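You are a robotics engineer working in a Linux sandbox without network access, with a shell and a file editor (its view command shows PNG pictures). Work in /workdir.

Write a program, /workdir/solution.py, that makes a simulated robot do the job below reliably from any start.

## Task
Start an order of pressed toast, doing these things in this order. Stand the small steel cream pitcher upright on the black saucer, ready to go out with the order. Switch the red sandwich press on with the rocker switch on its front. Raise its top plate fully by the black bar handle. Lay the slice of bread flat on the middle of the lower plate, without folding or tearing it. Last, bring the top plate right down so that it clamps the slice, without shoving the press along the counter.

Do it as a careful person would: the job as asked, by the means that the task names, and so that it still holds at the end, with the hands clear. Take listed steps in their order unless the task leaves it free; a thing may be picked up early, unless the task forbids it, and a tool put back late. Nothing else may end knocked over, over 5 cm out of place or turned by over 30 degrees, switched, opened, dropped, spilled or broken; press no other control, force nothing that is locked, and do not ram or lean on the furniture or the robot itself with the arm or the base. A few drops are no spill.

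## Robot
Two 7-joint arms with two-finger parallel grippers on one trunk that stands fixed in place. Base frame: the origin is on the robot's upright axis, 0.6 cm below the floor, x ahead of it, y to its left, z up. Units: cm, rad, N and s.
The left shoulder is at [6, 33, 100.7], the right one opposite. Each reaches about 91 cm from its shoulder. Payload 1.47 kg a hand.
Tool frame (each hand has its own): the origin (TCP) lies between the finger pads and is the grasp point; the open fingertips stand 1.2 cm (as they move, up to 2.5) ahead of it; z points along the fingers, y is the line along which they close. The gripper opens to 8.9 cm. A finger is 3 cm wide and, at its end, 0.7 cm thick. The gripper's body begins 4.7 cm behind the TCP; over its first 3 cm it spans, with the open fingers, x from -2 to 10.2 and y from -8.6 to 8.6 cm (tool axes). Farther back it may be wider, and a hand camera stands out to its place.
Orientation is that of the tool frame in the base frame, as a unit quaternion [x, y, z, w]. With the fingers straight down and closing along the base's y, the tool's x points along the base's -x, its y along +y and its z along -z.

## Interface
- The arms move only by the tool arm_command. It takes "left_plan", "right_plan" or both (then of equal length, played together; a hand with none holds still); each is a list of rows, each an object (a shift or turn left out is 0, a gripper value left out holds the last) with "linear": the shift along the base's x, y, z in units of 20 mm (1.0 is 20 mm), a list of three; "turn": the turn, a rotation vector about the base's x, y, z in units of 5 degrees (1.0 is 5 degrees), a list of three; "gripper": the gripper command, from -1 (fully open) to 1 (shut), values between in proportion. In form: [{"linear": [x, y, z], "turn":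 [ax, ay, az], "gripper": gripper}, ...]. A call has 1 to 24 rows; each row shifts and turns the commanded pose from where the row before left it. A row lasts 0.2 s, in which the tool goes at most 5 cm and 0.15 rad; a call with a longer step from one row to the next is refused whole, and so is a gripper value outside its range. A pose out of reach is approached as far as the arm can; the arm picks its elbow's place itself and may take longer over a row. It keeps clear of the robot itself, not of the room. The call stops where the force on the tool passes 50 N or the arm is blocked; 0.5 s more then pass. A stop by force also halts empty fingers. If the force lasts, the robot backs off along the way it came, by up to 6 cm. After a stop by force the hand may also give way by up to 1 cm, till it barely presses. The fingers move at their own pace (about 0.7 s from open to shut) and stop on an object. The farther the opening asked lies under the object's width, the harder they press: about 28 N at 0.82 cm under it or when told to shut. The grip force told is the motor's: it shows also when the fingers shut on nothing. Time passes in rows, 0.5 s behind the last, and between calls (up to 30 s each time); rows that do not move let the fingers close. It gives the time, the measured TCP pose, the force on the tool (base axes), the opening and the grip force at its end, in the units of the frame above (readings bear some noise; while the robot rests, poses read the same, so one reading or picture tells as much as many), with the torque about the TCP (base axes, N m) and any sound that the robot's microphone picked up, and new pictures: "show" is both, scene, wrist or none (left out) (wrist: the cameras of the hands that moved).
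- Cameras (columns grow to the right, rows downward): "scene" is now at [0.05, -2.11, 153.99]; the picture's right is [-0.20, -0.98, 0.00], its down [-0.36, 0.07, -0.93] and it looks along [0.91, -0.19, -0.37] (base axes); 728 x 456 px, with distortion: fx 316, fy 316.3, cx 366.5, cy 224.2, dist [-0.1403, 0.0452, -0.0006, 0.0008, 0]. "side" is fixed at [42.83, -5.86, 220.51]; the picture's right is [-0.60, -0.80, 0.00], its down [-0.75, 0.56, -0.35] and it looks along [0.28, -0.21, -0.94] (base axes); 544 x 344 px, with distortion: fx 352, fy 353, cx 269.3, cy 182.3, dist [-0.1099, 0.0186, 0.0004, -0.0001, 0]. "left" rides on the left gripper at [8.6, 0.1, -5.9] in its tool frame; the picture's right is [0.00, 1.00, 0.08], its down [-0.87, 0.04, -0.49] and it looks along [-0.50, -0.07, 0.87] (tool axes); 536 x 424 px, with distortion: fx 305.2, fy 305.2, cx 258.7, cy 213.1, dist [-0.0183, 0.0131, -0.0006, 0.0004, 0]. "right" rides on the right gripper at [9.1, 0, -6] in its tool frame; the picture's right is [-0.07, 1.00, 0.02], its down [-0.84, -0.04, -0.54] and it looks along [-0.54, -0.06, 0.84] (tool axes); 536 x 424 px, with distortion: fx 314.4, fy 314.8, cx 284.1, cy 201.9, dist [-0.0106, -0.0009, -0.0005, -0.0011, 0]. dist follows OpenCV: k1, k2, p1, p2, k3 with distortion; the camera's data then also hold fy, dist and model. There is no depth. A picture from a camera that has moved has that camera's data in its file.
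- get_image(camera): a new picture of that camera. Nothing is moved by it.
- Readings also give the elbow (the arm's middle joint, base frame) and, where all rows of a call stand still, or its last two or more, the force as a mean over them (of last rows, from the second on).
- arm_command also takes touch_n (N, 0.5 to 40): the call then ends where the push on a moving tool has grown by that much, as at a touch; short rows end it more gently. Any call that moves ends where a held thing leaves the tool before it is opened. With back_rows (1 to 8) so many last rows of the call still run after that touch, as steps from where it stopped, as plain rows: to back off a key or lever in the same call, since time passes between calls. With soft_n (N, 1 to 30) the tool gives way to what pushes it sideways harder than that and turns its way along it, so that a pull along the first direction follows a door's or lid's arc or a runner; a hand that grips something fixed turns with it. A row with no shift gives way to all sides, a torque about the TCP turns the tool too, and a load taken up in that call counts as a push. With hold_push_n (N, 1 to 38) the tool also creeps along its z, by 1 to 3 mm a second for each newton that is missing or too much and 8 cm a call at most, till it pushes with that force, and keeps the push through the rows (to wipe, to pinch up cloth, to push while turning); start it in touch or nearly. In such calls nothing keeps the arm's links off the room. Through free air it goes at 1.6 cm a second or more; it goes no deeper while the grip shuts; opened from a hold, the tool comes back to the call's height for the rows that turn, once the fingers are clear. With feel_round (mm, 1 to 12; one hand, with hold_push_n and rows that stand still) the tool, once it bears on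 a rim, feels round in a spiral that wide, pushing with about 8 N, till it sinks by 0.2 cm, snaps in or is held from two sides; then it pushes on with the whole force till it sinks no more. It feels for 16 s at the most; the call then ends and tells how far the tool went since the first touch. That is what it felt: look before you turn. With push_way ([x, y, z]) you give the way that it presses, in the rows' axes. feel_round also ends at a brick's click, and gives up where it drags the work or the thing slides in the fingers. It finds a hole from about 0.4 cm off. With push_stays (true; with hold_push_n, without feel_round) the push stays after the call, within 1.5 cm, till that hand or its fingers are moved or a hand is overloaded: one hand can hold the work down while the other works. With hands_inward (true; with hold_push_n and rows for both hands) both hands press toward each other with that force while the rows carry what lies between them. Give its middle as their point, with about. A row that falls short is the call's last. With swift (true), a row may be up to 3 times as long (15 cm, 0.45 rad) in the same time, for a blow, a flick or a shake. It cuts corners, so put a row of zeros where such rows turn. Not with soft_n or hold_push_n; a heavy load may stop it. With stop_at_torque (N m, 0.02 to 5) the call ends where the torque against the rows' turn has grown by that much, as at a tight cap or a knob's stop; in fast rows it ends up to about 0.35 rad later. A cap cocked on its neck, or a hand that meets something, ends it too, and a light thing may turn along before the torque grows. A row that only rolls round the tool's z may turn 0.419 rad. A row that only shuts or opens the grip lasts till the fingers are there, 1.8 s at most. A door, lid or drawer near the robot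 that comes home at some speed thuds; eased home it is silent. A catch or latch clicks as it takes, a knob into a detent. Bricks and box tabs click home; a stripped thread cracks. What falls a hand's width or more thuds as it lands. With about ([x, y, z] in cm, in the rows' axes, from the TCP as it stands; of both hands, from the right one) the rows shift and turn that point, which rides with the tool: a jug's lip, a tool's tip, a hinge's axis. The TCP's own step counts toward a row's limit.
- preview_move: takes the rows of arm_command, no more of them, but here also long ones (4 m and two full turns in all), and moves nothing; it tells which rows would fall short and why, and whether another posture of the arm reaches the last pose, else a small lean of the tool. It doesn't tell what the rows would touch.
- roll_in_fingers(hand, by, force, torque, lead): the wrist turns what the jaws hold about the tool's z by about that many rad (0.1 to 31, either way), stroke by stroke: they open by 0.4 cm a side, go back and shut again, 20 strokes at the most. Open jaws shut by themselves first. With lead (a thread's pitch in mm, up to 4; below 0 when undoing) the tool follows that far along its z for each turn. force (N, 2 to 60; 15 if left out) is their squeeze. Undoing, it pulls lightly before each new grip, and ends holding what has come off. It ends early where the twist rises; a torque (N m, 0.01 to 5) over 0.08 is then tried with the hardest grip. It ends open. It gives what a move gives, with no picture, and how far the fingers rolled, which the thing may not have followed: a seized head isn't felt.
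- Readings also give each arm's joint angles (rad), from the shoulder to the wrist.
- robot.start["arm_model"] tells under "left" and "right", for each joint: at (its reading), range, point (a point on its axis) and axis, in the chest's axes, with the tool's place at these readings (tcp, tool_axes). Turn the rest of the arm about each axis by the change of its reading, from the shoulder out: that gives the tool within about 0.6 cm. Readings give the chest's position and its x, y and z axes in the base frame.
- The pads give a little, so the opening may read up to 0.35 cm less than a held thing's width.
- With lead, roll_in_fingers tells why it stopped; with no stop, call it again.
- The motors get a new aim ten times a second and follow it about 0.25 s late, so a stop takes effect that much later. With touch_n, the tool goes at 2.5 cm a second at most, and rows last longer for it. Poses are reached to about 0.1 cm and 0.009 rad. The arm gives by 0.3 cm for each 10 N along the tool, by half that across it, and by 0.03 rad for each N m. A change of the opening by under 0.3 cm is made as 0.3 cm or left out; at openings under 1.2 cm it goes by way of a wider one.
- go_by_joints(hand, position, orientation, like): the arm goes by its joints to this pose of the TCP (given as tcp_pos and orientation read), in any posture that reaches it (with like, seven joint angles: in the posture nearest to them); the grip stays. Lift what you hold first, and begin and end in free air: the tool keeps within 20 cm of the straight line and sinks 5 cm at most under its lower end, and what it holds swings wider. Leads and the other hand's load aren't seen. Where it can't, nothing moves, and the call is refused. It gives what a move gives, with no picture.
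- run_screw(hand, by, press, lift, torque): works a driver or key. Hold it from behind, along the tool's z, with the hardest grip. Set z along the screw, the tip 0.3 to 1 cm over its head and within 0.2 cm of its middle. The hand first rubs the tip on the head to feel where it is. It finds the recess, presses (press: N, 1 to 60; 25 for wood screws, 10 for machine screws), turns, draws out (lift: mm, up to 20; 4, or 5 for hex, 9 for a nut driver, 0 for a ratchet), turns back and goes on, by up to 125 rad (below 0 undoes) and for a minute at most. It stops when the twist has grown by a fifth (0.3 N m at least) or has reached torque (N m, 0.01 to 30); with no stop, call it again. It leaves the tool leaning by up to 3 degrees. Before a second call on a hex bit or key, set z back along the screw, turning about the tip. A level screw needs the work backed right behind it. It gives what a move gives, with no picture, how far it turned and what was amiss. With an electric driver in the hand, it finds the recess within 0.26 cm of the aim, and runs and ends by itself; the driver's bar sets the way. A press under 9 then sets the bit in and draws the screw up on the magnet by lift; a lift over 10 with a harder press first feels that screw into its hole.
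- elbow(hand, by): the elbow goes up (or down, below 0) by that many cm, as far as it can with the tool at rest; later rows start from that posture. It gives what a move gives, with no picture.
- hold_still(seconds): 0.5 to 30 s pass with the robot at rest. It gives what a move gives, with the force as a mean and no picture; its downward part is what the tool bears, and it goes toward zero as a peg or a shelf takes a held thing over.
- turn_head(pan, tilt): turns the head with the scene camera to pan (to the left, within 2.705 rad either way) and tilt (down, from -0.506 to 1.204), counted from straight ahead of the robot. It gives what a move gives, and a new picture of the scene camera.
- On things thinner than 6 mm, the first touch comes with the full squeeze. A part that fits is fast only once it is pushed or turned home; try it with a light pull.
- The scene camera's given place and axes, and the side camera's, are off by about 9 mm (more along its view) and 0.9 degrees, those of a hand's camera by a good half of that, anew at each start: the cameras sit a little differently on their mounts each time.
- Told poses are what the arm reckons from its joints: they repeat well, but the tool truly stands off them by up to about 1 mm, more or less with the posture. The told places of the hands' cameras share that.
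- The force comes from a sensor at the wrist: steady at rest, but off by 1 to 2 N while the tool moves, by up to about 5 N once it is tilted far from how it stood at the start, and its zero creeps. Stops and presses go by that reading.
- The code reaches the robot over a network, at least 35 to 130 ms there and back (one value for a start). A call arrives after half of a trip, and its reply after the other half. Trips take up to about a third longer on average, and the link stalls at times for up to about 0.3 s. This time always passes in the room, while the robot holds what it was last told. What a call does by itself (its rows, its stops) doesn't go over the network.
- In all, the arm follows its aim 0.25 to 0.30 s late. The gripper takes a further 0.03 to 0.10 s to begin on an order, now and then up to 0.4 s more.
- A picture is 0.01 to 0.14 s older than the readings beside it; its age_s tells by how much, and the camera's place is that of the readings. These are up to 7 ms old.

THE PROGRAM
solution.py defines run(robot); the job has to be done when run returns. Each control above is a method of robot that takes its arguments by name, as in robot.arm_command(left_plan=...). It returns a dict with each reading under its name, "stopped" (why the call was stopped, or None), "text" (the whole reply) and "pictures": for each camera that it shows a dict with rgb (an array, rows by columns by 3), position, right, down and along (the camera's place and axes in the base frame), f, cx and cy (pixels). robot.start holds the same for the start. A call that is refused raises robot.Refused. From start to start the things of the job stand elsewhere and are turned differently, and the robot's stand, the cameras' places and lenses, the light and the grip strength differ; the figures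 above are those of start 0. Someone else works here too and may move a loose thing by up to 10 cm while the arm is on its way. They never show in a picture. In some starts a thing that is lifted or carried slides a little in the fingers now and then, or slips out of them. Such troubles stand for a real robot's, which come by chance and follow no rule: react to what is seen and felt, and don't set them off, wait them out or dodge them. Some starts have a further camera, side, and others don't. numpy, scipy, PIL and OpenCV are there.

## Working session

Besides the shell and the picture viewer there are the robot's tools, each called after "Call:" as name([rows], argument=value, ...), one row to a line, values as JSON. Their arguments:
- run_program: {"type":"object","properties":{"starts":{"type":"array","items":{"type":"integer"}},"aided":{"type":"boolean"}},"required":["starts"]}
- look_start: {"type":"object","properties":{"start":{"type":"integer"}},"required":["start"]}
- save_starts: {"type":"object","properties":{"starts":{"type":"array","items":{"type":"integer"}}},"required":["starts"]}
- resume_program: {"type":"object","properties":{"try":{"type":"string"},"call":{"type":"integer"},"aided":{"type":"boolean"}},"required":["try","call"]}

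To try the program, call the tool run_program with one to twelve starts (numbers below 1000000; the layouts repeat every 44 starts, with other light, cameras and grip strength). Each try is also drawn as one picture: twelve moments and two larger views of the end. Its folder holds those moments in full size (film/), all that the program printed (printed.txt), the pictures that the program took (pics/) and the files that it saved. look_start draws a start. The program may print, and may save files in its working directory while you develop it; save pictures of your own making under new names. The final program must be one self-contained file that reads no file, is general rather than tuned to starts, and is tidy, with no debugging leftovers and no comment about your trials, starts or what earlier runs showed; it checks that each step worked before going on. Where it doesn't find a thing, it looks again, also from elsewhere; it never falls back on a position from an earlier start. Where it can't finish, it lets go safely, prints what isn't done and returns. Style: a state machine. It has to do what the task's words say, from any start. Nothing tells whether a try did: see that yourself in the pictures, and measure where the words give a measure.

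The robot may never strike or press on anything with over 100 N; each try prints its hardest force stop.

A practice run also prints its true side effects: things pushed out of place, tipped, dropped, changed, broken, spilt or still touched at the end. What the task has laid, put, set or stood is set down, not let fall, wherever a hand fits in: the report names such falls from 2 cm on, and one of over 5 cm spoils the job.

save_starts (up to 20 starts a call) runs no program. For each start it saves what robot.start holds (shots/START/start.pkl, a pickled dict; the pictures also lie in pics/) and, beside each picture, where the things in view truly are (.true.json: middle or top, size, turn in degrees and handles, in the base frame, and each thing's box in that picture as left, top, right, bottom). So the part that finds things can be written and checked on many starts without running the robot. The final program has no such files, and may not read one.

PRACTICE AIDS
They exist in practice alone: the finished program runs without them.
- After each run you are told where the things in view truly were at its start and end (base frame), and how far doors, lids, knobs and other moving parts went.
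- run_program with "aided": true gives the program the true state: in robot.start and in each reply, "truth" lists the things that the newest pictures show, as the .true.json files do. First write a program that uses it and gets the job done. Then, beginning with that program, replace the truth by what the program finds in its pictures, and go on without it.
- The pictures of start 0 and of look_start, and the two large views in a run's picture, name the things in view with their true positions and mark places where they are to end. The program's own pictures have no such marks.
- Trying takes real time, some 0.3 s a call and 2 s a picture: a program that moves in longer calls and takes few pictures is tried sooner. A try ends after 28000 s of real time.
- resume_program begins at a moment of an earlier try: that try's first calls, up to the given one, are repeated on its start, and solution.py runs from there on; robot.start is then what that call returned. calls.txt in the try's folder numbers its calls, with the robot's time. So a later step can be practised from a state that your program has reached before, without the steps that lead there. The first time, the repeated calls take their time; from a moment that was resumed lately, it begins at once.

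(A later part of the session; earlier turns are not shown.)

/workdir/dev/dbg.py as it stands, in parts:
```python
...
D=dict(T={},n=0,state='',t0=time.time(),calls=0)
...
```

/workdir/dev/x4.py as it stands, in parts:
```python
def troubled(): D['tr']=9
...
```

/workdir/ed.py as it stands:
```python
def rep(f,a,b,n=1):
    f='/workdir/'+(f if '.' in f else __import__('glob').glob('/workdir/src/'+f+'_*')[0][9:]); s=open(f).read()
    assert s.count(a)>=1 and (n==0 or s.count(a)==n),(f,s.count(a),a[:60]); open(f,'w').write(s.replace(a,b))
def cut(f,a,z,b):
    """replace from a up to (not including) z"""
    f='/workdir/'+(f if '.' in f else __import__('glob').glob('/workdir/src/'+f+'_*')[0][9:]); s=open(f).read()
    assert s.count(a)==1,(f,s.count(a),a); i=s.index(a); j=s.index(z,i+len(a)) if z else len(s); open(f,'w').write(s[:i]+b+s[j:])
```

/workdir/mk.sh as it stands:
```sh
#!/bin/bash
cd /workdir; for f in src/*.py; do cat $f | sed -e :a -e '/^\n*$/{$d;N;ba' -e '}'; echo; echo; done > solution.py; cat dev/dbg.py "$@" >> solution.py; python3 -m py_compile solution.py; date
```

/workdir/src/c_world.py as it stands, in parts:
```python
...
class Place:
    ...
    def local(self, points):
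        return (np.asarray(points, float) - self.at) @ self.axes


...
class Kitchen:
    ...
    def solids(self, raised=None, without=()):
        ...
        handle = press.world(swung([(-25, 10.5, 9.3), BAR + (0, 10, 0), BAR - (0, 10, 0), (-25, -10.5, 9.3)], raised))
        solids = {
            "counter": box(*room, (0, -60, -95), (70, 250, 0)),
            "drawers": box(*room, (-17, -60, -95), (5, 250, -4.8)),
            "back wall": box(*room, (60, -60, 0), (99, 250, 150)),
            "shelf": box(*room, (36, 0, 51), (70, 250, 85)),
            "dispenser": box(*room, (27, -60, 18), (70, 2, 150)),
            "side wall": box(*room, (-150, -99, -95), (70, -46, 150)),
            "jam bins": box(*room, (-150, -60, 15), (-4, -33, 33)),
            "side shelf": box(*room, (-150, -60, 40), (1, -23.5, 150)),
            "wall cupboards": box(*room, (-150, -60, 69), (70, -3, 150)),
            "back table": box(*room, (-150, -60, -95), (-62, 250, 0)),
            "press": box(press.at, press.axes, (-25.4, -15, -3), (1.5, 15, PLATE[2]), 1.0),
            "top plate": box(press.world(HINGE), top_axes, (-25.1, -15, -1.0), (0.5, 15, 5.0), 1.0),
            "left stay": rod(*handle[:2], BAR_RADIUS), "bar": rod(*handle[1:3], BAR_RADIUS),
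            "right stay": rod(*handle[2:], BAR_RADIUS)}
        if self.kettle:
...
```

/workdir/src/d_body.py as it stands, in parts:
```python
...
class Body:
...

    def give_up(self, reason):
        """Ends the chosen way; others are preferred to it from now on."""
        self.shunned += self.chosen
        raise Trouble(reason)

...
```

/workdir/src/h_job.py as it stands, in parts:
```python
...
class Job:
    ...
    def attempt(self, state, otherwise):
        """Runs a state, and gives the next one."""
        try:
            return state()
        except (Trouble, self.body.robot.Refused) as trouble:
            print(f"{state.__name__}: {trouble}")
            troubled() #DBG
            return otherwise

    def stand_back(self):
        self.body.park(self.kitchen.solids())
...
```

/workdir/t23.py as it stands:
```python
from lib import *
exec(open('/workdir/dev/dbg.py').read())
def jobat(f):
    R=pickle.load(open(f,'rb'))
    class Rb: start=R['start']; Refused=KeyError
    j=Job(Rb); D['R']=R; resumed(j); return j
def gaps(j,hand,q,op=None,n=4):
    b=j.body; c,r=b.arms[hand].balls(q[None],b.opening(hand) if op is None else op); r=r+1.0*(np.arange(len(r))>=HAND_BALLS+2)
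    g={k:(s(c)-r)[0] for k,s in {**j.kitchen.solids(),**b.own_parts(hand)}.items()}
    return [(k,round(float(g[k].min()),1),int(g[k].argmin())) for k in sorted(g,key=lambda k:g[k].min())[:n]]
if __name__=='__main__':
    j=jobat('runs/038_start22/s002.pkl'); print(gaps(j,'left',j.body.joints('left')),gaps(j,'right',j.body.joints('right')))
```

View /workdir/pics/m.png

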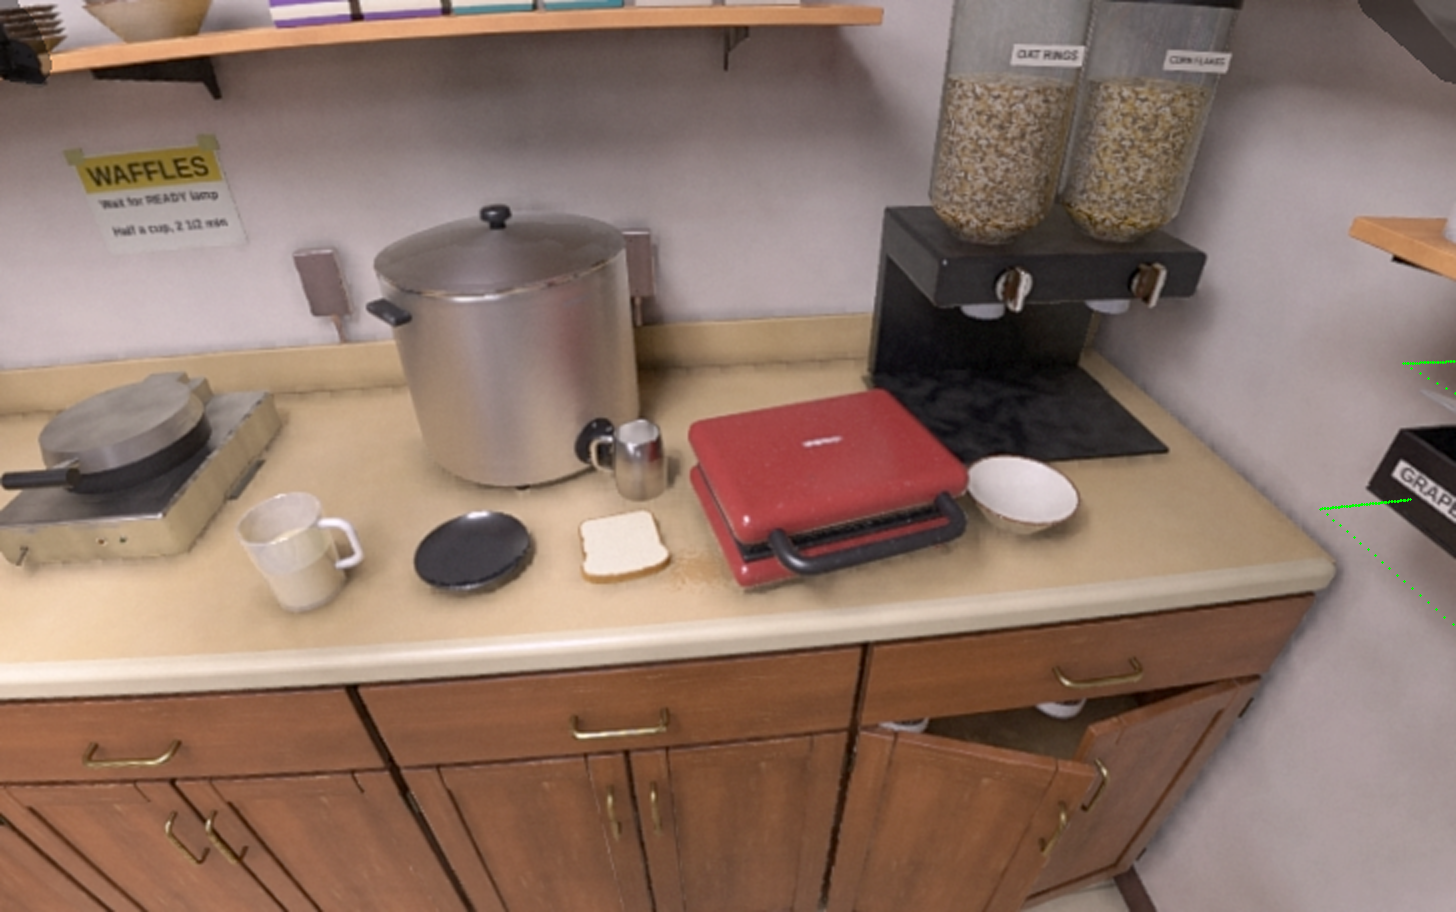

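```bash
cd /workdir && export OMP_NUM_THREADS=1 OPENBLAS_NUM_THREADS=1; cat > t39.py <<'E'
from t23 import *
P=builtins.print
o=[];s=[]
for d in sorted(glob.glob('runs/04[2-9]*')):
    fs=sorted(glob.glob(d+'/s*.pkl'))
    if len(fs)<6: continue
    j=jobat(fs[4]); K=j.kitchen
    for k,t in D['T'].items():
        if k.endswith('bin lid'): o.append(K.counter.local(t['pivot'])[1:])
        if k=='sugar pourer': s.append(K.counter.local(t['centre'])[1])
P(np.percentile(o,[0,10,50,90,100],axis=0).T,np.percentile(s,[0,10,50,90,100]))
E
python3 t39.py; python3 - <<'E'
from ed import *
rep('c','(-150, -60, 15), (-4, -33, 33)','(-150, -60, 15), (-4, -30.5, 33)')
E
timeout 570 python3 t34.py switch_on,raise_plate,lower_plate,shift_press,lay_slice '03[789]*' '04[2-9]_*[0-9]' 2>&1 | cut -c1-170
```

```text
[[-48.3  -47.77 -47.21 -46.79 -46.51]
 [ 26.52  26.53  26.6   26.73  26.87]] [-41.42 -32.42 -31.9  -31.47 -30.94]
046:142 | switc r3.9>r 5.9 (40,30,-45) | raise r3.7>r 3.7  | lay_s r0.8>r 0.8  | lower r3.9>r 3.9 
046:189 | switc l2.2>l 2.2 (40,15,-30) | shift r0.9>r 1.0  | raise r4.3>r 4.3  | lay_s l0.9>l 0.9  | lower r4.8>r 4.8 
049:238 | switc r2.9>r 3.0 (50,20,-30) | raise r5.4>r 5.4  | lay_s r0.7>r 0.7  | lower r5.0>r 5.0 
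048:88 | switc r2.2>r 2.2 (30,10,-30) | raise r5.3>r 5.3  | lay_s r0.6>r 0.5  | lower r8.1>r 8.0 
046:178 | switc l2.3>l 2.4 (50,10,-30) | raise r4.4>r 4.4  | lay_s r0.9>r 0.9  | lower r4.5>r 4.5 
049:224 | switc r2.7>r 2.8 (30,15,-45) | raise r5.5>r 5.5  | lay_s r0.6>r 0.6  | lower r4.5>r 4.5 
049:182 | switc r5.9>r 5.9 (40,30,-60) | shift r3.1>r 2.2  | raise r4.2>r 4.2  | lay_s r0.4>r 0.3  | lower r4.1>r 4.1 
049:236 | switc r3.8>r 4.1 (50,20,-30) | raise r6.0>r 6.0  | lay_s r0.7>r 0.7  | lower l11.5>r 10.8 
038:20 | switc l2.4>l 2.0 (30,10,-30) | shift r0.5>r 0.5  | raise r6.4>r 6.4  | lay_s r2.1>r 2.1  | lower r10.2>r 10.2 
038:21 | switc r3.1>r 4.1 (50,25,-45) | raise r7.0>r 7.0  | lay_s l0.9>l 0.9  | lower r9.3>r 9.3 
045:418 | switc r3.5>r 4.8 (30,20,-45)
039:67 | switc r3.0>r 3.2 (50,20,-30) | raise l2.9>l 2.9  | lay_s l1.8>l 1.8  | lower l2.8>l 2.8 
048:200 | switc r9.4>r 9.5 (30,35,-60) | raise r5.2>r 5.2  | lay_s r0.5>r 0.5  | lower r5.2>r 5.3 
047:201 | switc l2.4>l 2.7 (20,10,-45) | raise r5.6>r 5.6  | lay_s r0.7>r 0.7  | lower r6.5>r 6.5 
038:26 | switc r3.1>r 3.4 (30,20,-45) | raise r4.3>r 4.4  | lay_s r0.8>r 0.6  | lower r5.2>r 5.2 
046:159 | switc l2.4>l 3.2 (30,20,-45) | shift r0.6>r 0.7  | raise r4.8>r 4.8  | lay_s r0.7>r 0.7  | lower r5.5>r 5.5 
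046:160 | switc r3.5>r 3.7 (40,20,-45) | raise l3.9>l 3.9  | lay_s r1.1>r 1.0  | lower r3.9>r 3.9 
039:29 | switc r3.0>r 3.2 (40,20,-45) | raise r4.1>r 4.1  | lay_s l0.8>r 0.8  | lower r4.4>r 4.4 
047:118 | switc l2.0>l 2.3 (30,10,-30) | raise r5.4>r 5.4  | lay_s l1.2>l 1.2  | lower r5.7>r 5.7 
048:163 | switc l5.8>l 6.6 (-40,5,30) | raise r4.5>r 4.5  | lay_s r0.6>r 0.6  | lower r4.2>r 4.2 
048:76 | switc r7.0>r 6.9 (30,30,-60) | raise r5.0>r 5.0  | lay_s r1.0>r 1.0  | lower r4.8>r 4.8 
048:77 | switc l2.4>l 2.4 (30,10,-30) | raise r6.4>r 6.4  | lay_s l0.9>l 0.9  | lower r9.5>r 9.5 
048:149 | switc l4.2>l 4.3 (-30,5,30) | raise l3.7>l 3.7  | lay_s l1.6>l 1.6  | lower l4.2>l 4.2 
048:95 | switc r8.1>r 8.1 (40,35,-45) | raise l4.7>l 4.7  | lay_s r0.9>r 0.9  | lower r4.2>r 4.3 
046:143 | switc r4.0>r 4.2 (50,20,-30) | raise r3.8>r 3.8  | lay_s r0.7>r 0.7  | lower r3.1>r 3.1 
048:52 | switc r3.9>r 3.8 (50,20,-30) | raise r5.7>r 5.7  | lay_s r0.7>r 0.7  | lower r4.7>r 4.7 
049:63 | switc r6.2>r 5.7 (30,20,-45) | raise l5.0>l 5.0  | lay_s l0.2>l 0.2  | lower l4.5>l 4.5 
049:221 | switc r3.6>r 4.0 (30,20,-45) | raise r3.5>r 3.5  | lay_s r0.8>r 0.7  | lower r3.5>r 3.5 
049:223 | switc r5.4>r 5.8 (30,20,-45) | raise r3.6>r 3.6  | lay_s r0.7>r 0.8  | lower r3.6>r 3.6 
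049:225 | switc r3.3>r 3.4 (50,20,-30) | raise r5.2>r 5.1  | lay_s r0.5>r 0.5  | lower r4.9>r 4.9 
049:229 | switc r5.0>r 5.0 (40,15,-30) | raise r5.9>r 5.9  | lay_s r0.8>r 0.8 
049:232 | switc r2.7>r 2.7 (50,20,-45) | raise r4.1>r 4.1  | lay_s r0.2>r 0.1  | lower r4.0>r 4.0 
049:234 | switc r6.0>r 5.5 (30,20,-45) | raise r3.6>r 3.6  | lay_s r0.3>r 0.3  | lower r3.9>r 3.9 
049:235 | switc r4.3>r 4.4 (30,20,-45) | raise r6.0>r 6.0  | lay_s r0.8>r 0.7 
```

```bash
cd /workdir && python3 - <<'E'
from ed import *
rep('d','''    def give_up(self, reason):
        """Ends the chosen way; others are preferred to it from now on."""
        self.shunned += self.chosen
''','''    def shun(self):
        """Other ways are preferred to the chosen one from now on."""
        self.shunned += self.chosen
        self.chosen = []

    def give_up(self, reason):
        self.shun()
''')
rep('h','''        """Runs a state, and gives the next one."""''','''        """Runs a state, and gives the next one. A way that fails at a second go is not liked again."""''')
rep('h','''            troubled() #DBG
''','''            troubled() #DBG
            if self.visits[state] > 1:
                self.body.shun()
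''')
E
./mk.sh
```

```text
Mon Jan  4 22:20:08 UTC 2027
```

Call:
run_program(starts=[229,235,236,240,241,242,243,246,249,279,273,275], aided=true)

```text
start 229: the program ran to its end; ended at 289 s after 140 calls; force stops 0; side effects: none; picture: runs/054_start229/film.png
truly, at the start (base frame, cm): cream pitcher middle [58.8, -45.9, 96.4], turned 37.0 degrees; saucer middle [63.5, -22.2, 93.0], turned 102.0 degrees; sandwich press plate middle [34.1, -57.2, 101.2], turned to -0.0 degrees (shut 0.0, open 100.0); slice of bread middle [44.6, -29.6, 92.5]
truly, at the end (base frame, cm): cream pitcher middle [65.1, -21.4, 97.3], turned 36.0 degrees; saucer middle [63.5, -22.2, 93.0], turned 102.0 degrees; sandwich press plate middle [34.2, -57.2, 101.6], turned to 1.8 degrees (shut 0.0, open 100.0); slice of bread middle [34.3, -57.1, 98.4]
truly, parts that move: sandwich press plate turns from 0 (shut) to 100 (open) degrees: -0 at the start, -0 to 100 on the way, 1.8 at the end; oat ring knob turns from 0 (shut) to 300 (open) degrees: 0 at the start, 0 to 0 on the way, 0 at the end; sandwich press switch turns from -7 (shut) to 7 (open) degrees: -7 at the start, -7 to 7 on the way, 7 at the end; soup kettle heat dial turns from 210 (shut) to 0 (open) degrees: 210 at the start, 210 to 210 on the way, 210 at the end; soup drawer slides from 0 (shut) to 340 (open) mm: 58.1 at the start, 58.1 to 58.1 on the way, 58.1 at the end; cereal drawer slides from 0 (shut) to 340 (open) mm: 0 at the start, 0 to 0 on the way, 0 at the end; corn flake knob turns from 0 (shut) to 300 (open) degrees: 0 at the start, 0 to 0 on the way, 0 at the end; grape bin lid turns from 0 (shut) to 85 (open) degrees: 16.8 at the start, 16.8 to 16.8 on the way, 16.8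 at the end
Done: the pitcher is on the saucer, and the press is on and shut on the slice.

start 235: the program ran to its end; ended at 300 s after 150 calls; force stops 0; side effects: none; picture: runs/054_start235/film.png
truly, at the start (base frame, cm): cream pitcher middle [59.3, -47.7, 94.9], turned 49.0 degrees; saucer middle [61.3, -28.9, 91.5], turned -50.0 degrees; sandwich press switch middle [22.5, -63.6, 93.2], turned to -7.0 degrees (shut -7.0, open 7.0); sandwich press plate middle [38.1, -60.7, 99.7], turned to -0.0 degrees (shut 0.0, open 100.0); slice of bread middle [51.1, -39.0, 91.1]
truly, at the end (base frame, cm): cream pitcher middle [62.7, -27.8, 95.8], turned 49.0 degrees; saucer middle [61.3, -28.9, 91.5], turned -50.0 degrees; sandwich press switch middle [22.5, -63.6, 93.2], turned to 7.0 degrees (shut -7.0, open 7.0); sandwich press plate middle [38.1, -60.7, 100.2], turned to 1.9 degrees (shut 0.0, open 100.0); slice of bread middle [38.3, -60.8, 96.9]
truly, parts that move: sandwich press switch turns from -7 (shut) to 7 (open) degrees: -7 at the start, -7 to 7 on the way, 7 at the end; sandwich press plate turns from 0 (shut) to 100 (open) degrees: -0 at the start, -0 to 100 on the way, 1.9 at the end; oat ring knob turns from 0 (shut) to 300 (open) degrees: 0 at the start, 0 to 0 on the way, 0 at the end; soup kettle heat dial turns from 210 (shut) to 0 (open) degrees: 210 at the start, 210 to 210 on the way, 210 at the end; soup drawer slides from 0 (shut) to 340 (open) mm: 0 at the start, 0 to 0 on the way, 0 at the end; corn flake knob turns from 0 (shut) to 300 (open) degrees: 0 at the start, 0 to 0 on the way, 0 at the end; grape bin lid turns from 0 (shut) to 85 (open) degrees: -0 at the start, -0 to -0 on the way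, -0 at the end; cereal drawer slides from 0 (shut) to 340 (open) mm: 0 at the start, 0 to 0 on the way, 0 at the end
Done: the pitcher is on the saucer, and the press is on and shut on the slice.

start 236: the program ran to its end; ended at 338 s after 171 calls; force stops 0; side effects: none; picture: runs/054_start236/film.png
truly, at the start (base frame, cm): cream pitcher middle [78.1, 15.0, 96.7], turned 87.0 degrees; saucer middle [62.7, 33.1, 93.3], turned 48.0 degrees; sandwich press switch middle [63.2, -25.0, 95.0], turned to -7.0 degrees (shut -7.0, open 7.0); sandwich press plate middle [70.6, -11.0, 101.5], turned to -0.0 degrees (shut 0.0, open 100.0); slice of bread middle [64.6, 14.5, 92.9]; sugar pourer middle [34.5, -64.9, 142.3], turned 151.0 degrees; sugar pourer middle [43.0, -63.8, 142.3], turned -166.0 degrees; berry jam portion middle [38.0, -70.7, 112.1], turned 174.0 degrees; sugar pourer middle [51.8, -63.0, 142.3], turned -148.0 degrees; berry bin lid middle [36.1, -72.6, 118.7], turned to -0.0 degrees (shut 0.0, open 85.0); batter cup middle [57.6, 50.6, 97.7], turned -80.0 degrees; grape jelly portion middle [47.1, -69.9, 112.1], turned -170.0 degrees; grape bin lid middle [47.3, -71.6, 120.8], turned to 16.1 degrees (shut 0.0, open 85.0); orange bin lid middle [25.0, -74.0, 120.0], turned to 9.8 degrees (shut 0.0, open 85.0); sugar pourer lid middle [51.8, -62.9, 148.3], turned to -0.0 degrees (shut 0.0, open 100.0)
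truly, at the end (base frame, cm): cream pitcher middle [63.0, 34.6, 97.6], turned 87.0 degrees; saucer middle [62.7, 33.1, 93.3], turned 48.0 degrees; sandwich press plate middle [70.2, -11.1, 102.0], turned to 2.1 degrees (shut 0.0, open 100.0); slice of bread middle [70.4, -11.0, 98.7]; bran flakes box middle [90.8, 49.1, 157.4], turned -83.0 degrees
truly, parts that move: sandwich press switch turns from -7 (shut) to 7 (open) degrees: -7 at the start, -7 to 7 on the way, 7 at the end; sandwich press plate turns from 0 (shut) to 100 (open) degrees: -0 at the start, -0 to 100 on the way, 2.1 at the end; berry bin lid turns from 0 (shut) to 85 (open) degrees: -0 at the start, -0 to -0 on the way, -0 at the end; grape bin lid turns from 0 (shut) to 85 (open) degrees: 16.1 at the start, 16.1 to 16.1 on the way, 16.1 at the end; orange bin lid turns from 0 (shut) to 85 (open) degrees: 9.8 at the start, 9.8 to 9.8 on the way, 9.8 at the end; sugar pourer lid turns from 0 (shut) to 100 (open) degrees: -0 at the start, -0 to -0 on the way, -0 at the end; oat ring knob turns from 0 (shut) to 300 (open) degrees: 0 at the start, 0 to 0 on the way, 0 at the end; soup drawer slides from 0 (shut) to 340 (open) mm: 0 at the start, 0 to 0 on the way, 0 at the end
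Done: the pitcher is on the saucer, and the press is on and shut on the slice.

start 240: the program ran to its end; ended at 425 s after 254 calls; force stops 0; side effects: none; picture: runs/054_start240/film.png
truly, at the start (base frame, cm): cream pitcher middle [85.5, 7.8, 96.0], turned 75.0 degrees; saucer middle [75.3, 26.9, 92.6], turned -93.0 degrees; sandwich press switch middle [61.1, -23.5, 94.4], turned to -7.0 degrees (shut -7.0, open 7.0); sandwich press plate middle [75.1, -16.3, 100.9], turned to -0.0 degrees (shut 0.0, open 100.0); slice of bread middle [67.1, 8.7, 92.2]; sugar pourer middle [29.5, -59.1, 141.5], turned 140.0 degrees; sugar pourer middle [38.0, -59.7, 141.5], turned -177.0 degrees; sugar pourer middle [20.4, -58.4, 141.5], turned 170.0 degrees; berry bin lid middle [29.6, -67.0, 118.1], turned to -0.0 degrees (shut 0.0, open 85.0); sugar pourer middle [46.9, -60.6, 141.5], turned -159.0 degrees; sugar pourer lid middle [29.5, -59.1, 147.5], turned to -0.0 degrees (shut 0.0, open 100.0); grape bin lid middle [40.8, -67.9, 118.1], turned to -0.0 degrees (shut 0.0, open 85.0); sugar pourer lid middle [38.0, -59.6, 147.5], turned to -0.0 degrees (shut 0.0, open 100.0); sugar pourer middle [12.0, -57.6, 141.5], turned 172.0 degrees; sugar pourer lid middle [20.4, -58.3, 147.5], turned to -0.0 degrees (shut 0.0, open 100.0); sugar pourer lid middle [46.9, -60.5, 147.5], turned to -0.0 degrees (shut 0.0, open 100.0)
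truly, at the end (base frame, cm): cream pitcher middle [76.0, 28.6, 96.9], turned 76.0 degrees; saucer middle [75.3, 26.9, 92.6], turned -93.0 degrees; sandwich press switch middle [60.7, -22.5, 94.3], turned to 7.0 degrees (shut -7.0, open 7.0); sandwich press plate middle [73.6, -13.2, 101.2], turned to 1.8 degrees (shut 0.0, open 100.0); slice of bread middle [73.4, -13.1, 98.0]
truly, parts that move: sandwich press switch turns from -7 (shut) to 7 (open) degrees: -7 at the start, -7 to 7 on the way, 7 at the end; sandwich press plate turns from 0 (shut) to 100 (open) degrees: -0 at the start, -0 to 100 on the way, 1.8 at the end; berry bin lid turns from 0 (shut) to 85 (open) degrees: -0 at the start, -0 to -0 on the way, -0 at the end; sugar pourer lid turns from 0 (shut) to 100 (open) degrees: -0 at the start, -0 to -0 on the way, -0 at the end; grape bin lid turns from 0 (shut) to 85 (open) degrees: -0 at the start, -0 to -0 on the way, -0 at the end; sugar pourer lid turns from 0 (shut) to 100 (open) degrees: -0 at the start, -0 to -0 on the way, -0 at the end; sugar pourer lid turns from 0 (shut) to 100 (open) degrees: -0 at the start, -0 to -0 on the way, -0 at the end; sugar pourer lid turns from 0 (shut) to 100 (open) degrees: -0 at the start, -0 to -0 on the way, -0 at the end
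Done: the pitcher is on the saucer, and the press is on and shut on the slice.

start 241: the program ran to its end; ended at 283 s after 147 calls; force stops 0; side effects: none; picture: runs/054_start241/film.png
truly, at the start (base frame, cm): cream pitcher middle [77.4, 19.7, 95.6], turned 106.0 degrees; saucer middle [60.2, 38.8, 92.2], turned 178.0 degrees; sandwich press switch middle [59.7, -19.1, 93.9], turned to -7.0 degrees (shut -7.0, open 7.0); sandwich press plate middle [70.2, -7.3, 100.4], turned to -0.0 degrees (shut 0.0, open 100.0); slice of bread middle [61.2, 17.1, 91.7]; sugar pourer middle [39.5, -67.8, 141.7], turned -169.0 degrees; sugar pourer middle [31.0, -68.5, 141.7], turned 149.0 degrees; sugar pourer middle [21.9, -69.2, 141.7], turned 179.0 degrees; sugar pourer middle [48.4, -67.4, 141.7], turned -150.0 degrees; bowl middle [62.0, -39.2, 93.5], turned 152.0 degrees; berry bin lid middle [32.3, -76.4, 118.6], turned to 7.3 degrees (shut 0.0, open 85.0); sugar pourer lid middle [31.0, -68.5, 148.3], turned to -0.0 degrees (shut 0.0, open 100.0); batter cup middle [58.4, 54.6, 96.6], turned 176.0 degrees; grape bin lid middle [43.5, -75.5, 117.6], turned to -0.0 degrees (shut 0.0, open 85.0); sugar pourer middle [13.5, -69.6, 141.7], turned -180.0 degrees
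truly, at the end (base frame, cm): cream pitcher middle [60.1, 40.5, 96.5], turned 107.0 degrees; saucer middle [60.2, 38.8, 92.2], turned 178.0 degrees; sandwich press switch middle [59.7, -19.1, 93.8], turned to 7.0 degrees (shut -7.0, open 7.0); sandwich press plate middle [70.3, -7.2, 100.8], turned to 1.9 degrees (shut 0.0, open 100.0); slice of bread middle [70.3, -6.9, 97.5]; second sandwich press plate top [70.8, -7.2, 96.9], turned -86.0 degrees; bran flakes box middle [92.8, 32.5, 156.1], turned -86.0 degrees; rice puffs box middle [93.6, 22.0, 156.1], turned -86.0 degrees; bran flakes box middle [92.1, 43.0, 156.1], turned -86.0 degrees
truly, parts that move: sandwich press switch turns from -7 (shut) to 7 (open) degrees: -7 at the start, -7 to 7 on the way, 7 at the end; sandwich press plate turns from 0 (shut) to 100 (open) degrees: -0 at the start, -0 to 100 on the way, 1.9 at the end; berry bin lid turns from 0 (shut) to 85 (open) degrees: 7.3 at the start, 7.3 to 7.3 on the way, 7.3 at the end; sugar pourer lid turns from 0 (shut) to 100 (open) degrees: -0 at the start, -0 to -0 on the way, -0 at the end; grape bin lid turns from 0 (shut) to 85 (open) degrees: -0 at the start, -0 to -0 on the way, -0 at the end; soup kettle heat dial turns from 210 (shut) to 0 (open) degrees: 210 at the start, 210 to 210 on the way, 210 at the end; soup drawer slides from 0 (shut) to 340 (open) mm: 0 at the start, 0 to 0 on the way, 0 at the end; waffle drawer slides from 0 (shut) to 340 (open) mm: 0 at the start, 0 to 0 on the way, 0 at the end
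Done: the pitcher is on the saucer, and the press is on and shut on the slice.

start 242: the program ran to its end; ended at 282 s after 149 calls; force stops 0; side effects: none; picture: runs/054_start242/film.png
truly, at the start (base frame, cm): cream pitcher middle [58.0, -58.6, 96.7], turned 40.0 degrees; saucer middle [62.6, -29.4, 93.3], turned 125.0 degrees; sandwich press plate middle [34.7, -69.7, 101.5], turned to -0.0 degrees (shut 0.0, open 100.0); slice of bread middle [49.6, -46.9, 92.9]
truly, at the end (base frame, cm): cream pitcher middle [63.5, -28.5, 97.6], turned 40.0 degrees; saucer middle [62.6, -29.4, 93.3], turned 125.0 degrees; sandwich press switch middle [18.8, -69.2, 95.0], turned to 7.0 degrees (shut -7.0, open 7.0); sandwich press plate middle [34.7, -69.8, 102.0], turned to 1.9 degrees (shut 0.0, open 100.0); slice of bread middle [34.7, -69.9, 98.7]; oatmeal box middle [62.6, -76.9, 157.3], turned -137.0 degrees; oatmeal box middle [55.0, -84.1, 157.3], turned -137.0 degrees; rice puffs box middle [70.3, -69.7, 157.3], turned -137.0 degrees; rice puffs box middle [77.9, -62.5, 157.3], turned -137.0 degrees
truly, parts that move: sandwich press plate turns from 0 (shut) to 100 (open) degrees: -0 at the start, -0 to 100 on the way, 1.9 at the end; sandwich press switch turns from -7 (shut) to 7 (open) degrees: -7 at the start, -7 to 7 on the way, 7 at the end; oat ring knob turns from 0 (shut) to 300 (open) degrees: 0 at the start, 0 to 0 on the way, 0 at the end; soup drawer slides from 0 (shut) to 340 (open) mm: 0 at the start, 0 to 0 on the way, 0 at the end; soup kettle heat dial turns from 210 (shut) to 0 (open) degrees: 210 at the start, 210 to 210 on the way, 210 at the end; cereal drawer slides from 0 (shut) to 340 (open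) mm: 42.9 at the start, 42.9 to 42.9 on the way, 42.9 at the end; corn flake knob turns from 0 (shut) to 300 (open) degrees: 0 at the start, 0 to 0 on the way, 0 at the end; grape bin lid turns from 0 (shut) to 85 (open) degrees: -0 at the start, -0 to -0 on the way, -0 at the end
Done: the pitcher is on the saucer, and the press is on and shut on the slice.

start 243: the program ran to its end; ended at 278 s after 148 calls; force stops 0; side effects: none; picture: runs/054_start243/film.png
truly, at the start (base frame, cm): cream pitcher middle [52.0, 56.1, 95.3], turned 117.0 degrees; saucer middle [23.2, 57.6, 91.9], turned -36.0 degrees; sandwich press switch middle [63.3, 17.1, 93.6], turned to -7.0 degrees (shut -7.0, open 7.0); sandwich press plate middle [61.7, 32.8, 100.1], turned to -0.0 degrees (shut 0.0, open 100.0); slice of bread middle [38.7, 44.9, 91.5]; sugar pourer middle [49.1, -44.5, 141.5], turned -142.0 degrees; butter bin lid middle [51.3, -53.3, 117.4], turned to -0.0 degrees (shut 0.0, open 85.0); front pressure plate middle [39.5, -52.8, 142.1], slid to -0.0 (shut 0.0, open 2.5); sugar pourer middle [55.5, -39.0, 141.5], turned -144.0 degrees; orange bin lid middle [59.7, -45.8, 117.4], turned to -0.0 degrees (shut 0.0, open 85.0); empty napkin dispenser middle [42.8, -56.4, 142.2], turned -137.0 degrees; sugar pourer lid middle [49.0, -44.4, 148.1], turned to -0.0 degrees (shut 0.0, open 100.0); front pressure plate middle [30.5, -60.7, 142.1], slid to -0.0 (shut 0.0, open 2.5); whipped butter portion middle [54.0, -56.3, 110.7], turned -134.0 degrees; sugar pourer middle [55.4, -51.7, 141.5], turned -135.0 degrees; sugar pourer middle [62.3, -32.9, 141.5], turned -174.0 degrees
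truly, at the end (base frame, cm): cream pitcher middle [22.5, 59.2, 96.2], turned 117.0 degrees; saucer middle [23.2, 57.6, 91.9], turned -36.0 degrees; sandwich press switch middle [63.3, 17.1, 93.6], turned to 7.0 degrees (shut -7.0, open 7.0); sandwich press plate middle [61.8, 32.9, 100.5], turned to 1.6 degrees (shut 0.0, open 100.0); slice of bread middle [61.5, 32.6, 97.3]; second sandwich press plate top [62.1, 33.3, 96.7], turned -38.0 degrees; butter bin lid middle [51.3, -53.3, 117.4], turned to -0.0 degrees (shut 0.0, open 85.0); orange bin lid middle [59.7, -45.8, 117.4], turned to -0.0 degrees (shut 0.0, open 85.0); whipped butter portion middle [54.0, -56.3, 110.7], turned -134.0 degrees; orange marmalade portion middle [62.4, -48.8, 110.7], turned -136.0 degrees; cream bin lid middle [34.5, -68.2, 117.4], turned to -0.0 degrees (shut 0.0, open 85.0); sugar pourer middle [49.1, -44.5, 141.5], turned -142.0 degrees; berry bin lid middle [68.0, -38.3, 117.4], turned to -0.0 degrees (shut 0.0, open 85.0); front pressure plate middle [39.5, -52.8, 142.1], slid to -0.0 (shut 0.0, open 2.5)
truly, parts that move: sandwich press switch turns from -7 (shut) to 7 (open) degrees: -7 at the start, -7 to 7 on the way, 7 at the end; sandwich press plate turns from 0 (shut) to 100 (open) degrees: -0 at the start, -0 to 100 on the way, 1.6 at the end; butter bin lid turns from 0 (shut) to 85 (open) degrees: -0 at the start, -0 to -0 on the way, -0 at the end; front pressure plate slides from 0 (shut) to 25 (open) mm: -0 at the start, -0 to -0 on the way, -0 at the end; orange bin lid turns from 0 (shut) to 85 (open) degrees: -0 at the start, -0 to -0 on the way, -0 at the end; sugar pourer lid turns from 0 (shut) to 100 (open) degrees: -0 at the start, -0 to -0 on the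 way, -0 at the end; sugar pourer lid turns from 0 (shut) to 100 (open) degrees: -0 at the start, -0 to -0 on the way, -0 at the end; sugar pourer lid turns from 0 (shut) to 100 (open) degrees: -0 at the start, -0 to -0 on the way, -0 at the end
Done: the pitcher is on the saucer, and the press is on and shut on the slice.

start 246: the program ran to its end; ended at 271 s after 145 calls; force stops 0; side effects: none; picture: runs/054_start246/film.png
truly, at the start (base frame, cm): cream pitcher middle [78.0, 9.1, 94.9], turned 97.0 degrees; saucer middle [65.3, 27.9, 91.5], turned -96.0 degrees; sandwich press switch middle [60.3, -30.4, 93.2], turned to -7.0 degrees (shut -7.0, open 7.0); sandwich press plate middle [69.0, -17.1, 99.7], turned to -0.0 degrees (shut 0.0, open 100.0); slice of bread middle [59.7, 6.6, 91.1]; sugar pourer middle [30.5, -71.6, 140.7], turned 145.0 degrees; sugar pourer middle [39.1, -71.4, 140.7], turned -172.0 degrees; sugar pourer middle [21.4, -71.7, 140.7], turned 175.0 degrees; bowl middle [61.7, -46.7, 92.8], turned 150.0 degrees; sugar pourer middle [48.0, -71.5, 140.7], turned -154.0 degrees
truly, at the end (base frame, cm): cream pitcher middle [65.0, 29.5, 95.8], turned 98.0 degrees; saucer middle [65.3, 27.9, 91.5], turned -96.0 degrees; sandwich press plate middle [69.1, -17.1, 100.1], turned to 1.7 degrees (shut 0.0, open 100.0); slice of bread middle [68.9, -17.3, 96.9]
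truly, parts that move: sandwich press switch turns from -7 (shut) to 7 (open) degrees: -7 at the start, -7 to 7 on the way, 7 at the end; sandwich press plate turns from 0 (shut) to 100 (open) degrees: -0 at the start, -0 to 100 on the way, 1.7 at the end; soup kettle heat dial turns from 210 (shut) to 0 (open) degrees: 210 at the start, 210 to 210 on the way, 210 at the end; soup drawer slides from 0 (shut) to 340 (open) mm: 0 at the start, 0 to 0 on the way, 0 at the end; waffle drawer slides from 0 (shut) to 340 (open) mm: 64.5 at the start, 64.5 to 64.5 on the way, 64.5 at the end; cereal drawer slides from 0 (shut) to 340 (open) mm: 0 at the start, 0 to 0 on the way, 0 at the end; oat ring knob turns from 0 (shut) to 300 (open) degrees: 0 at the start, 0 to 0 on the way, 0 at the end; corn flake knob turns from 0 (shut) to 300 (open) degrees: 0 at the start, 0 to 0 on the way, 0 at the end
Done: the pitcher is on the saucer, and the press is on and shut on the slice.

start 249: the program ran to its end; ended at 273 s after 137 calls; force stops 0; side effects: none; picture: runs/054_start249/film.png
truly, at the start (base frame, cm): cream pitcher middle [74.5, 12.5, 95.8], turned 111.0 degrees; saucer middle [57.4, 32.7, 92.4], turned -169.0 degrees; sandwich press switch middle [55.7, -24.0, 94.1], turned to -7.0 degrees (shut -7.0, open 7.0); sandwich press plate middle [66.5, -12.5, 100.6], turned to -0.0 degrees (shut 0.0, open 100.0); slice of bread middle [57.7, 12.1, 92.0]; sugar pourer middle [34.6, -64.0, 142.2], turned -171.0 degrees; sugar pourer middle [26.0, -64.3, 142.2], turned 146.0 degrees; sugar pourer middle [43.5, -63.9, 142.2], turned -153.0 degrees; grape bin lid middle [38.2, -71.8, 117.9], turned to -0.0 degrees (shut 0.0, open 85.0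); sugar pourer middle [16.9, -64.5, 142.2], turned 176.0 degrees; berry bin lid middle [27.0, -72.1, 117.9], turned to -0.0 degrees (shut 0.0, open 85.0); sugar pourer lid middle [34.6, -63.9, 149.1], turned to -0.0 degrees (shut 0.0, open 100.0); bowl middle [58.7, -42.6, 93.7], turned -167.0 degrees; sugar pourer lid middle [26.1, -64.2, 149.1], turned to -0.0 degrees (shut 0.0, open 100.0); sugar pourer lid middle [43.5, -63.8, 149.1], turned to -0.0 degrees (shut 0.0, open 100.0); orange bin lid middle [15.8, -72.4, 117.9], turned to -0.0 degrees (shut 0.0, open 85.0)
truly, at the end (base frame, cm): cream pitcher middle [57.0, 34.2, 96.7], turned 110.0 degrees; saucer middle [57.4, 32.7, 92.4], turned -169.0 degrees; sandwich press switch middle [55.7, -24.0, 94.1], turned to 7.0 degrees (shut -7.0, open 7.0); sandwich press plate middle [66.6, -12.5, 101.1], turned to 1.7 degrees (shut 0.0, open 100.0); slice of bread middle [66.5, -12.6, 97.8]; bran flakes box middle [92.3, 33.9, 156.1], turned -88.0 degrees; rice puffs box middle [92.6, 23.4, 156.1], turned -88.0 degrees; bran flakes box middle [92.0, 44.4, 156.1], turned -88.0 degrees; rice puffs box middle [92.9, 12.9, 156.1], turned -88.0 degrees
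truly, parts that move: sandwich press switch turns from -7 (shut) to 7 (open) degrees: -7 at the start, -7 to 7 on the way, 7 at the end; sandwich press plate turns from 0 (shut) to 100 (open) degrees: -0 at the start, -0 to 100 on the way, 1.7 at the end; grape bin lid turns from 0 (shut) to 85 (open) degrees: -0 at the start, -0 to -0 on the way, -0 at the end; berry bin lid turns from 0 (shut) to 85 (open) degrees: -0 at the start, -0 to -0 on the way, -0 at the end; sugar pourer lid turns from 0 (shut) to 100 (open) degrees: -0 at the start, -0 to -0 on the way, -0 at the end; sugar pourer lid turns from 0 (shut) to 100 (open) degrees: -0 at the start, -0 to -0 on the way, -0 at the end; sugar pourer lid turns from 0 (shut) to 100 (open) degrees: -0 at the start, -0 to -0 on the way, -0 at the end; orange bin lid turns from 0 (shut) to 85 (open) degrees: -0 at the start, -0 to -0 on the way, -0 at the end
Done: the pitcher is on the saucer, and the press is on and shut on the slice.

start 279: the program ran to its end; ended at 290 s after 156 calls; force stops 0; side effects: none; picture: runs/054_start279/film.png
truly, at the start (base frame, cm): cream pitcher middle [59.3, -47.7, 94.9], turned 49.0 degrees; saucer middle [61.3, -28.9, 91.5], turned -50.0 degrees; sandwich press switch middle [22.5, -63.6, 93.2], turned to -7.0 degrees (shut -7.0, open 7.0); sandwich press plate middle [38.1, -60.7, 99.7], turned to -0.0 degrees (shut 0.0, open 100.0); slice of bread middle [51.1, -39.0, 91.1]
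truly, at the end (base frame, cm): cream pitcher middle [62.3, -28.0, 95.8], turned 33.0 degrees; saucer middle [61.3, -28.9, 91.5], turned -50.0 degrees; sandwich press plate middle [38.1, -60.7, 100.2], turned to 1.9 degrees (shut 0.0, open 100.0); slice of bread middle [38.7, -60.8, 96.9]; oatmeal box middle [64.9, -67.2, 156.1], turned -132.0 degrees; oatmeal box middle [57.9, -75.0, 156.1], turned -132.0 degrees; rice puffs box middle [71.9, -59.3, 156.1], turned -132.0 degrees
truly, parts that move: sandwich press switch turns from -7 (shut) to 7 (open) degrees: -7 at the start, -7 to 7 on the way, 7 at the end; sandwich press plate turns from 0 (shut) to 100 (open) degrees: -0 at the start, -0 to 100 on the way, 1.9 at the end; oat ring knob turns from 0 (shut) to 300 (open) degrees: 0 at the start, 0 to 0 on the way, 0 at the end; soup kettle heat dial turns from 210 (shut) to 0 (open) degrees: 210 at the start, 210 to 210 on the way, 210 at the end; soup drawer slides from 0 (shut) to 340 (open) mm: 0 at the start, 0 to 0 on the way, 0 at the end; corn flake knob turns from 0 (shut) to 300 (open) degrees: 0 at the start, 0 to 0 on the way, 0 at the end; grape bin lid turns from 0 (shut) to 85 (open) degrees: -0 at the start, -0 to -0 on the way, -0 at the end; cereal drawer slides from 0 (shut) to 340 (open) mm: 0 at the start, 0 to 0 on the way, 0 at the end
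move_pitcher: stopped in row 18 (right hand): the held thing left the tool; the commanded pose is now the measured one
Done: the pitcher is on the saucer, and the press is on and shut on the slice.

start 273: the program ran to its end; ended at 274 s after 140 calls; force stops 0; side effects: none; picture: runs/054_start273/film.png
truly, at the start (base frame, cm): cream pitcher middle [58.8, -45.9, 96.4], turned 37.0 degrees; saucer middle [63.5, -22.2, 93.0], turned 102.0 degrees; sandwich press plate middle [34.1, -57.2, 101.2], turned to -0.0 degrees (shut 0.0, open 100.0); slice of bread middle [44.6, -29.6, 92.5]; soup kettle heat dial middle [67.6, -37.5, 97.1], turned to 210.0 degrees (shut 210.0, open 0.0); sandwich press middle [36.1, -58.5, 95.2], turned -124.0 degrees; soup kettle lid middle [81.2, -48.6, 124.4], turned -129.0 degrees
truly, at the end (base frame, cm): cream pitcher middle [64.9, -21.1, 97.3], turned 37.0 degrees; saucer middle [63.5, -22.2, 93.0], turned 102.0 degrees; sandwich press plate middle [34.2, -57.2, 101.6], turned to 1.7 degrees (shut 0.0, open 100.0); slice of bread middle [33.7, -56.9, 98.4]; oatmeal box middle [58.1, -70.2, 156.8], turned -134.0 degrees; oatmeal box middle [65.3, -62.6, 156.8], turned -134.0 degrees; rice puffs box middle [72.6, -54.9, 156.8], turned -134.0 degrees
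truly, parts that move: sandwich press plate turns from 0 (shut) to 100 (open) degrees: -0 at the start, -0 to 100 on the way, 1.7 at the end; soup kettle heat dial turns from 210 (shut) to 0 (open) degrees: 210 at the start, 210 to 210 on the way, 210 at the end; oat ring knob turns from 0 (shut) to 300 (open) degrees: 0 at the start, 0 to 0 on the way, 0 at the end; sandwich press switch turns from -7 (shut) to 7 (open) degrees: -7 at the start, -7 to 7 on the way, 7 at the end; soup drawer slides from 0 (shut) to 340 (open) mm: 58.1 at the start, 58.1 to 58.1 on the way, 58.1 at the end; corn flake knob turns from 0 (shut) to 300 (open) degrees: 0 at the start, 0 to 0 on the way, 0 at the end; cereal drawer slides from 0 (shut) to 340 (open) mm: 0 at the start, 0 to 0 on the way, 0 at the end; right spice wall cupboard door turns from 0 (shut) to 90 (open) degrees: 0 at the start, 0 to 0 on the way, 0 at the end
Done: the pitcher is on the saucer, and the press is on and shut on the slice.

start 275: the program ran to its end; ended at 278 s after 147 calls; force stops 0; side effects: none; picture: runs/054_start275/film.png
truly, at the start (base frame, cm): cream pitcher middle [69.0, 14.6, 96.4], turned 80.0 degrees; saucer middle [57.6, 34.1, 93.0], turned 158.0 degrees; sandwich press switch middle [47.7, -22.0, 94.7], turned to -7.0 degrees (shut -7.0, open 7.0); sandwich press plate middle [60.3, -12.5, 101.2], turned to -0.0 degrees (shut 0.0, open 100.0); slice of bread middle [51.1, 14.2, 92.6]; batter cup middle [54.2, 51.4, 97.5], turned -102.0 degrees; bowl middle [58.0, -38.9, 94.3], turned -166.0 degrees; sugar pourer middle [31.0, -67.9, 142.1], turned -157.0 degrees; oat ring knob middle [69.4, -48.0, 118.4], turned to 0.0 degrees (shut 0.0, open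 300.0); sugar pourer middle [22.1, -67.2, 142.1], turned -176.0 degrees; soup kettle heat dial middle [73.3, 21.6, 97.1], turned to 210.0 degrees (shut 210.0, open 0.0); sugar pourer middle [13.6, -66.9, 142.1], turned 142.0 degrees; sugar pourer lid middle [31.0, -67.8, 148.1], turned to -0.0 degrees (shut 0.0, open 100.0); grape bin lid middle [25.1, -75.4, 118.5], turned to -0.0 degrees (shut 0.0, open 85.0); sugar pourer lid middle [22.1, -67.2, 148.1], turned to -0.0 degrees (shut 0.0, open 100.0)
truly, at the end (base frame, cm): cream pitcher middle [58.0, 35.7, 97.3], turned 78.0 degrees; saucer middle [57.6, 34.1, 93.0], turned 158.0 degrees; sandwich press switch middle [47.7, -22.0, 94.7], turned to 7.0 degrees (shut -7.0, open 7.0); sandwich press plate middle [60.4, -12.5, 101.7], turned to 1.7 degrees (shut 0.0, open 100.0); slice of bread middle [60.2, -12.4, 98.4]; bran flakes box middle [87.4, 25.7, 157.3], turned -93.0 degrees; bran flakes box middle [88.0, 36.2, 157.3], turned -93.0 degrees; rice puffs box middle [86.9, 15.2, 157.3], turned -93.0 degrees; rice puffs box middle [86.3, 4.7, 157.3], turned -93.0 degrees
truly, parts that move: sandwich press switch turns from -7 (shut) to 7 (open) degrees: -7 at the start, -7 to 7 on the way, 7 at the end; sandwich press plate turns from 0 (shut) to 100 (open) degrees: -0 at the start, -0 to 100 on the way, 1.7 at the end; oat ring knob turns from 0 (shut) to 300 (open) degrees: 0 at the start, 0 to 0 on the way, 0 at the end; soup kettle heat dial turns from 210 (shut) to 0 (open) degrees: 210 at the start, 210 to 210 on the way, 210 at the end; sugar pourer lid turns from 0 (shut) to 100 (open) degrees: -0 at the start, -0 to -0 on the way, -0 at the end; grape bin lid turns from 0 (shut) to 85 (open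) degrees: -0 at the start, -0 to -0 on the way, -0 at the end; sugar pourer lid turns from 0 (shut) to 100 (open) degrees: -0 at the start, -0 to -0 on the way, -0 at the end; sugar pourer lid turns from 0 (shut) to 100 (open) degrees: -0 at the start, -0 to -0 on the way, -0 at the end
Done: the pitcher is on the saucer, and the press is on and shut on the slice.
```

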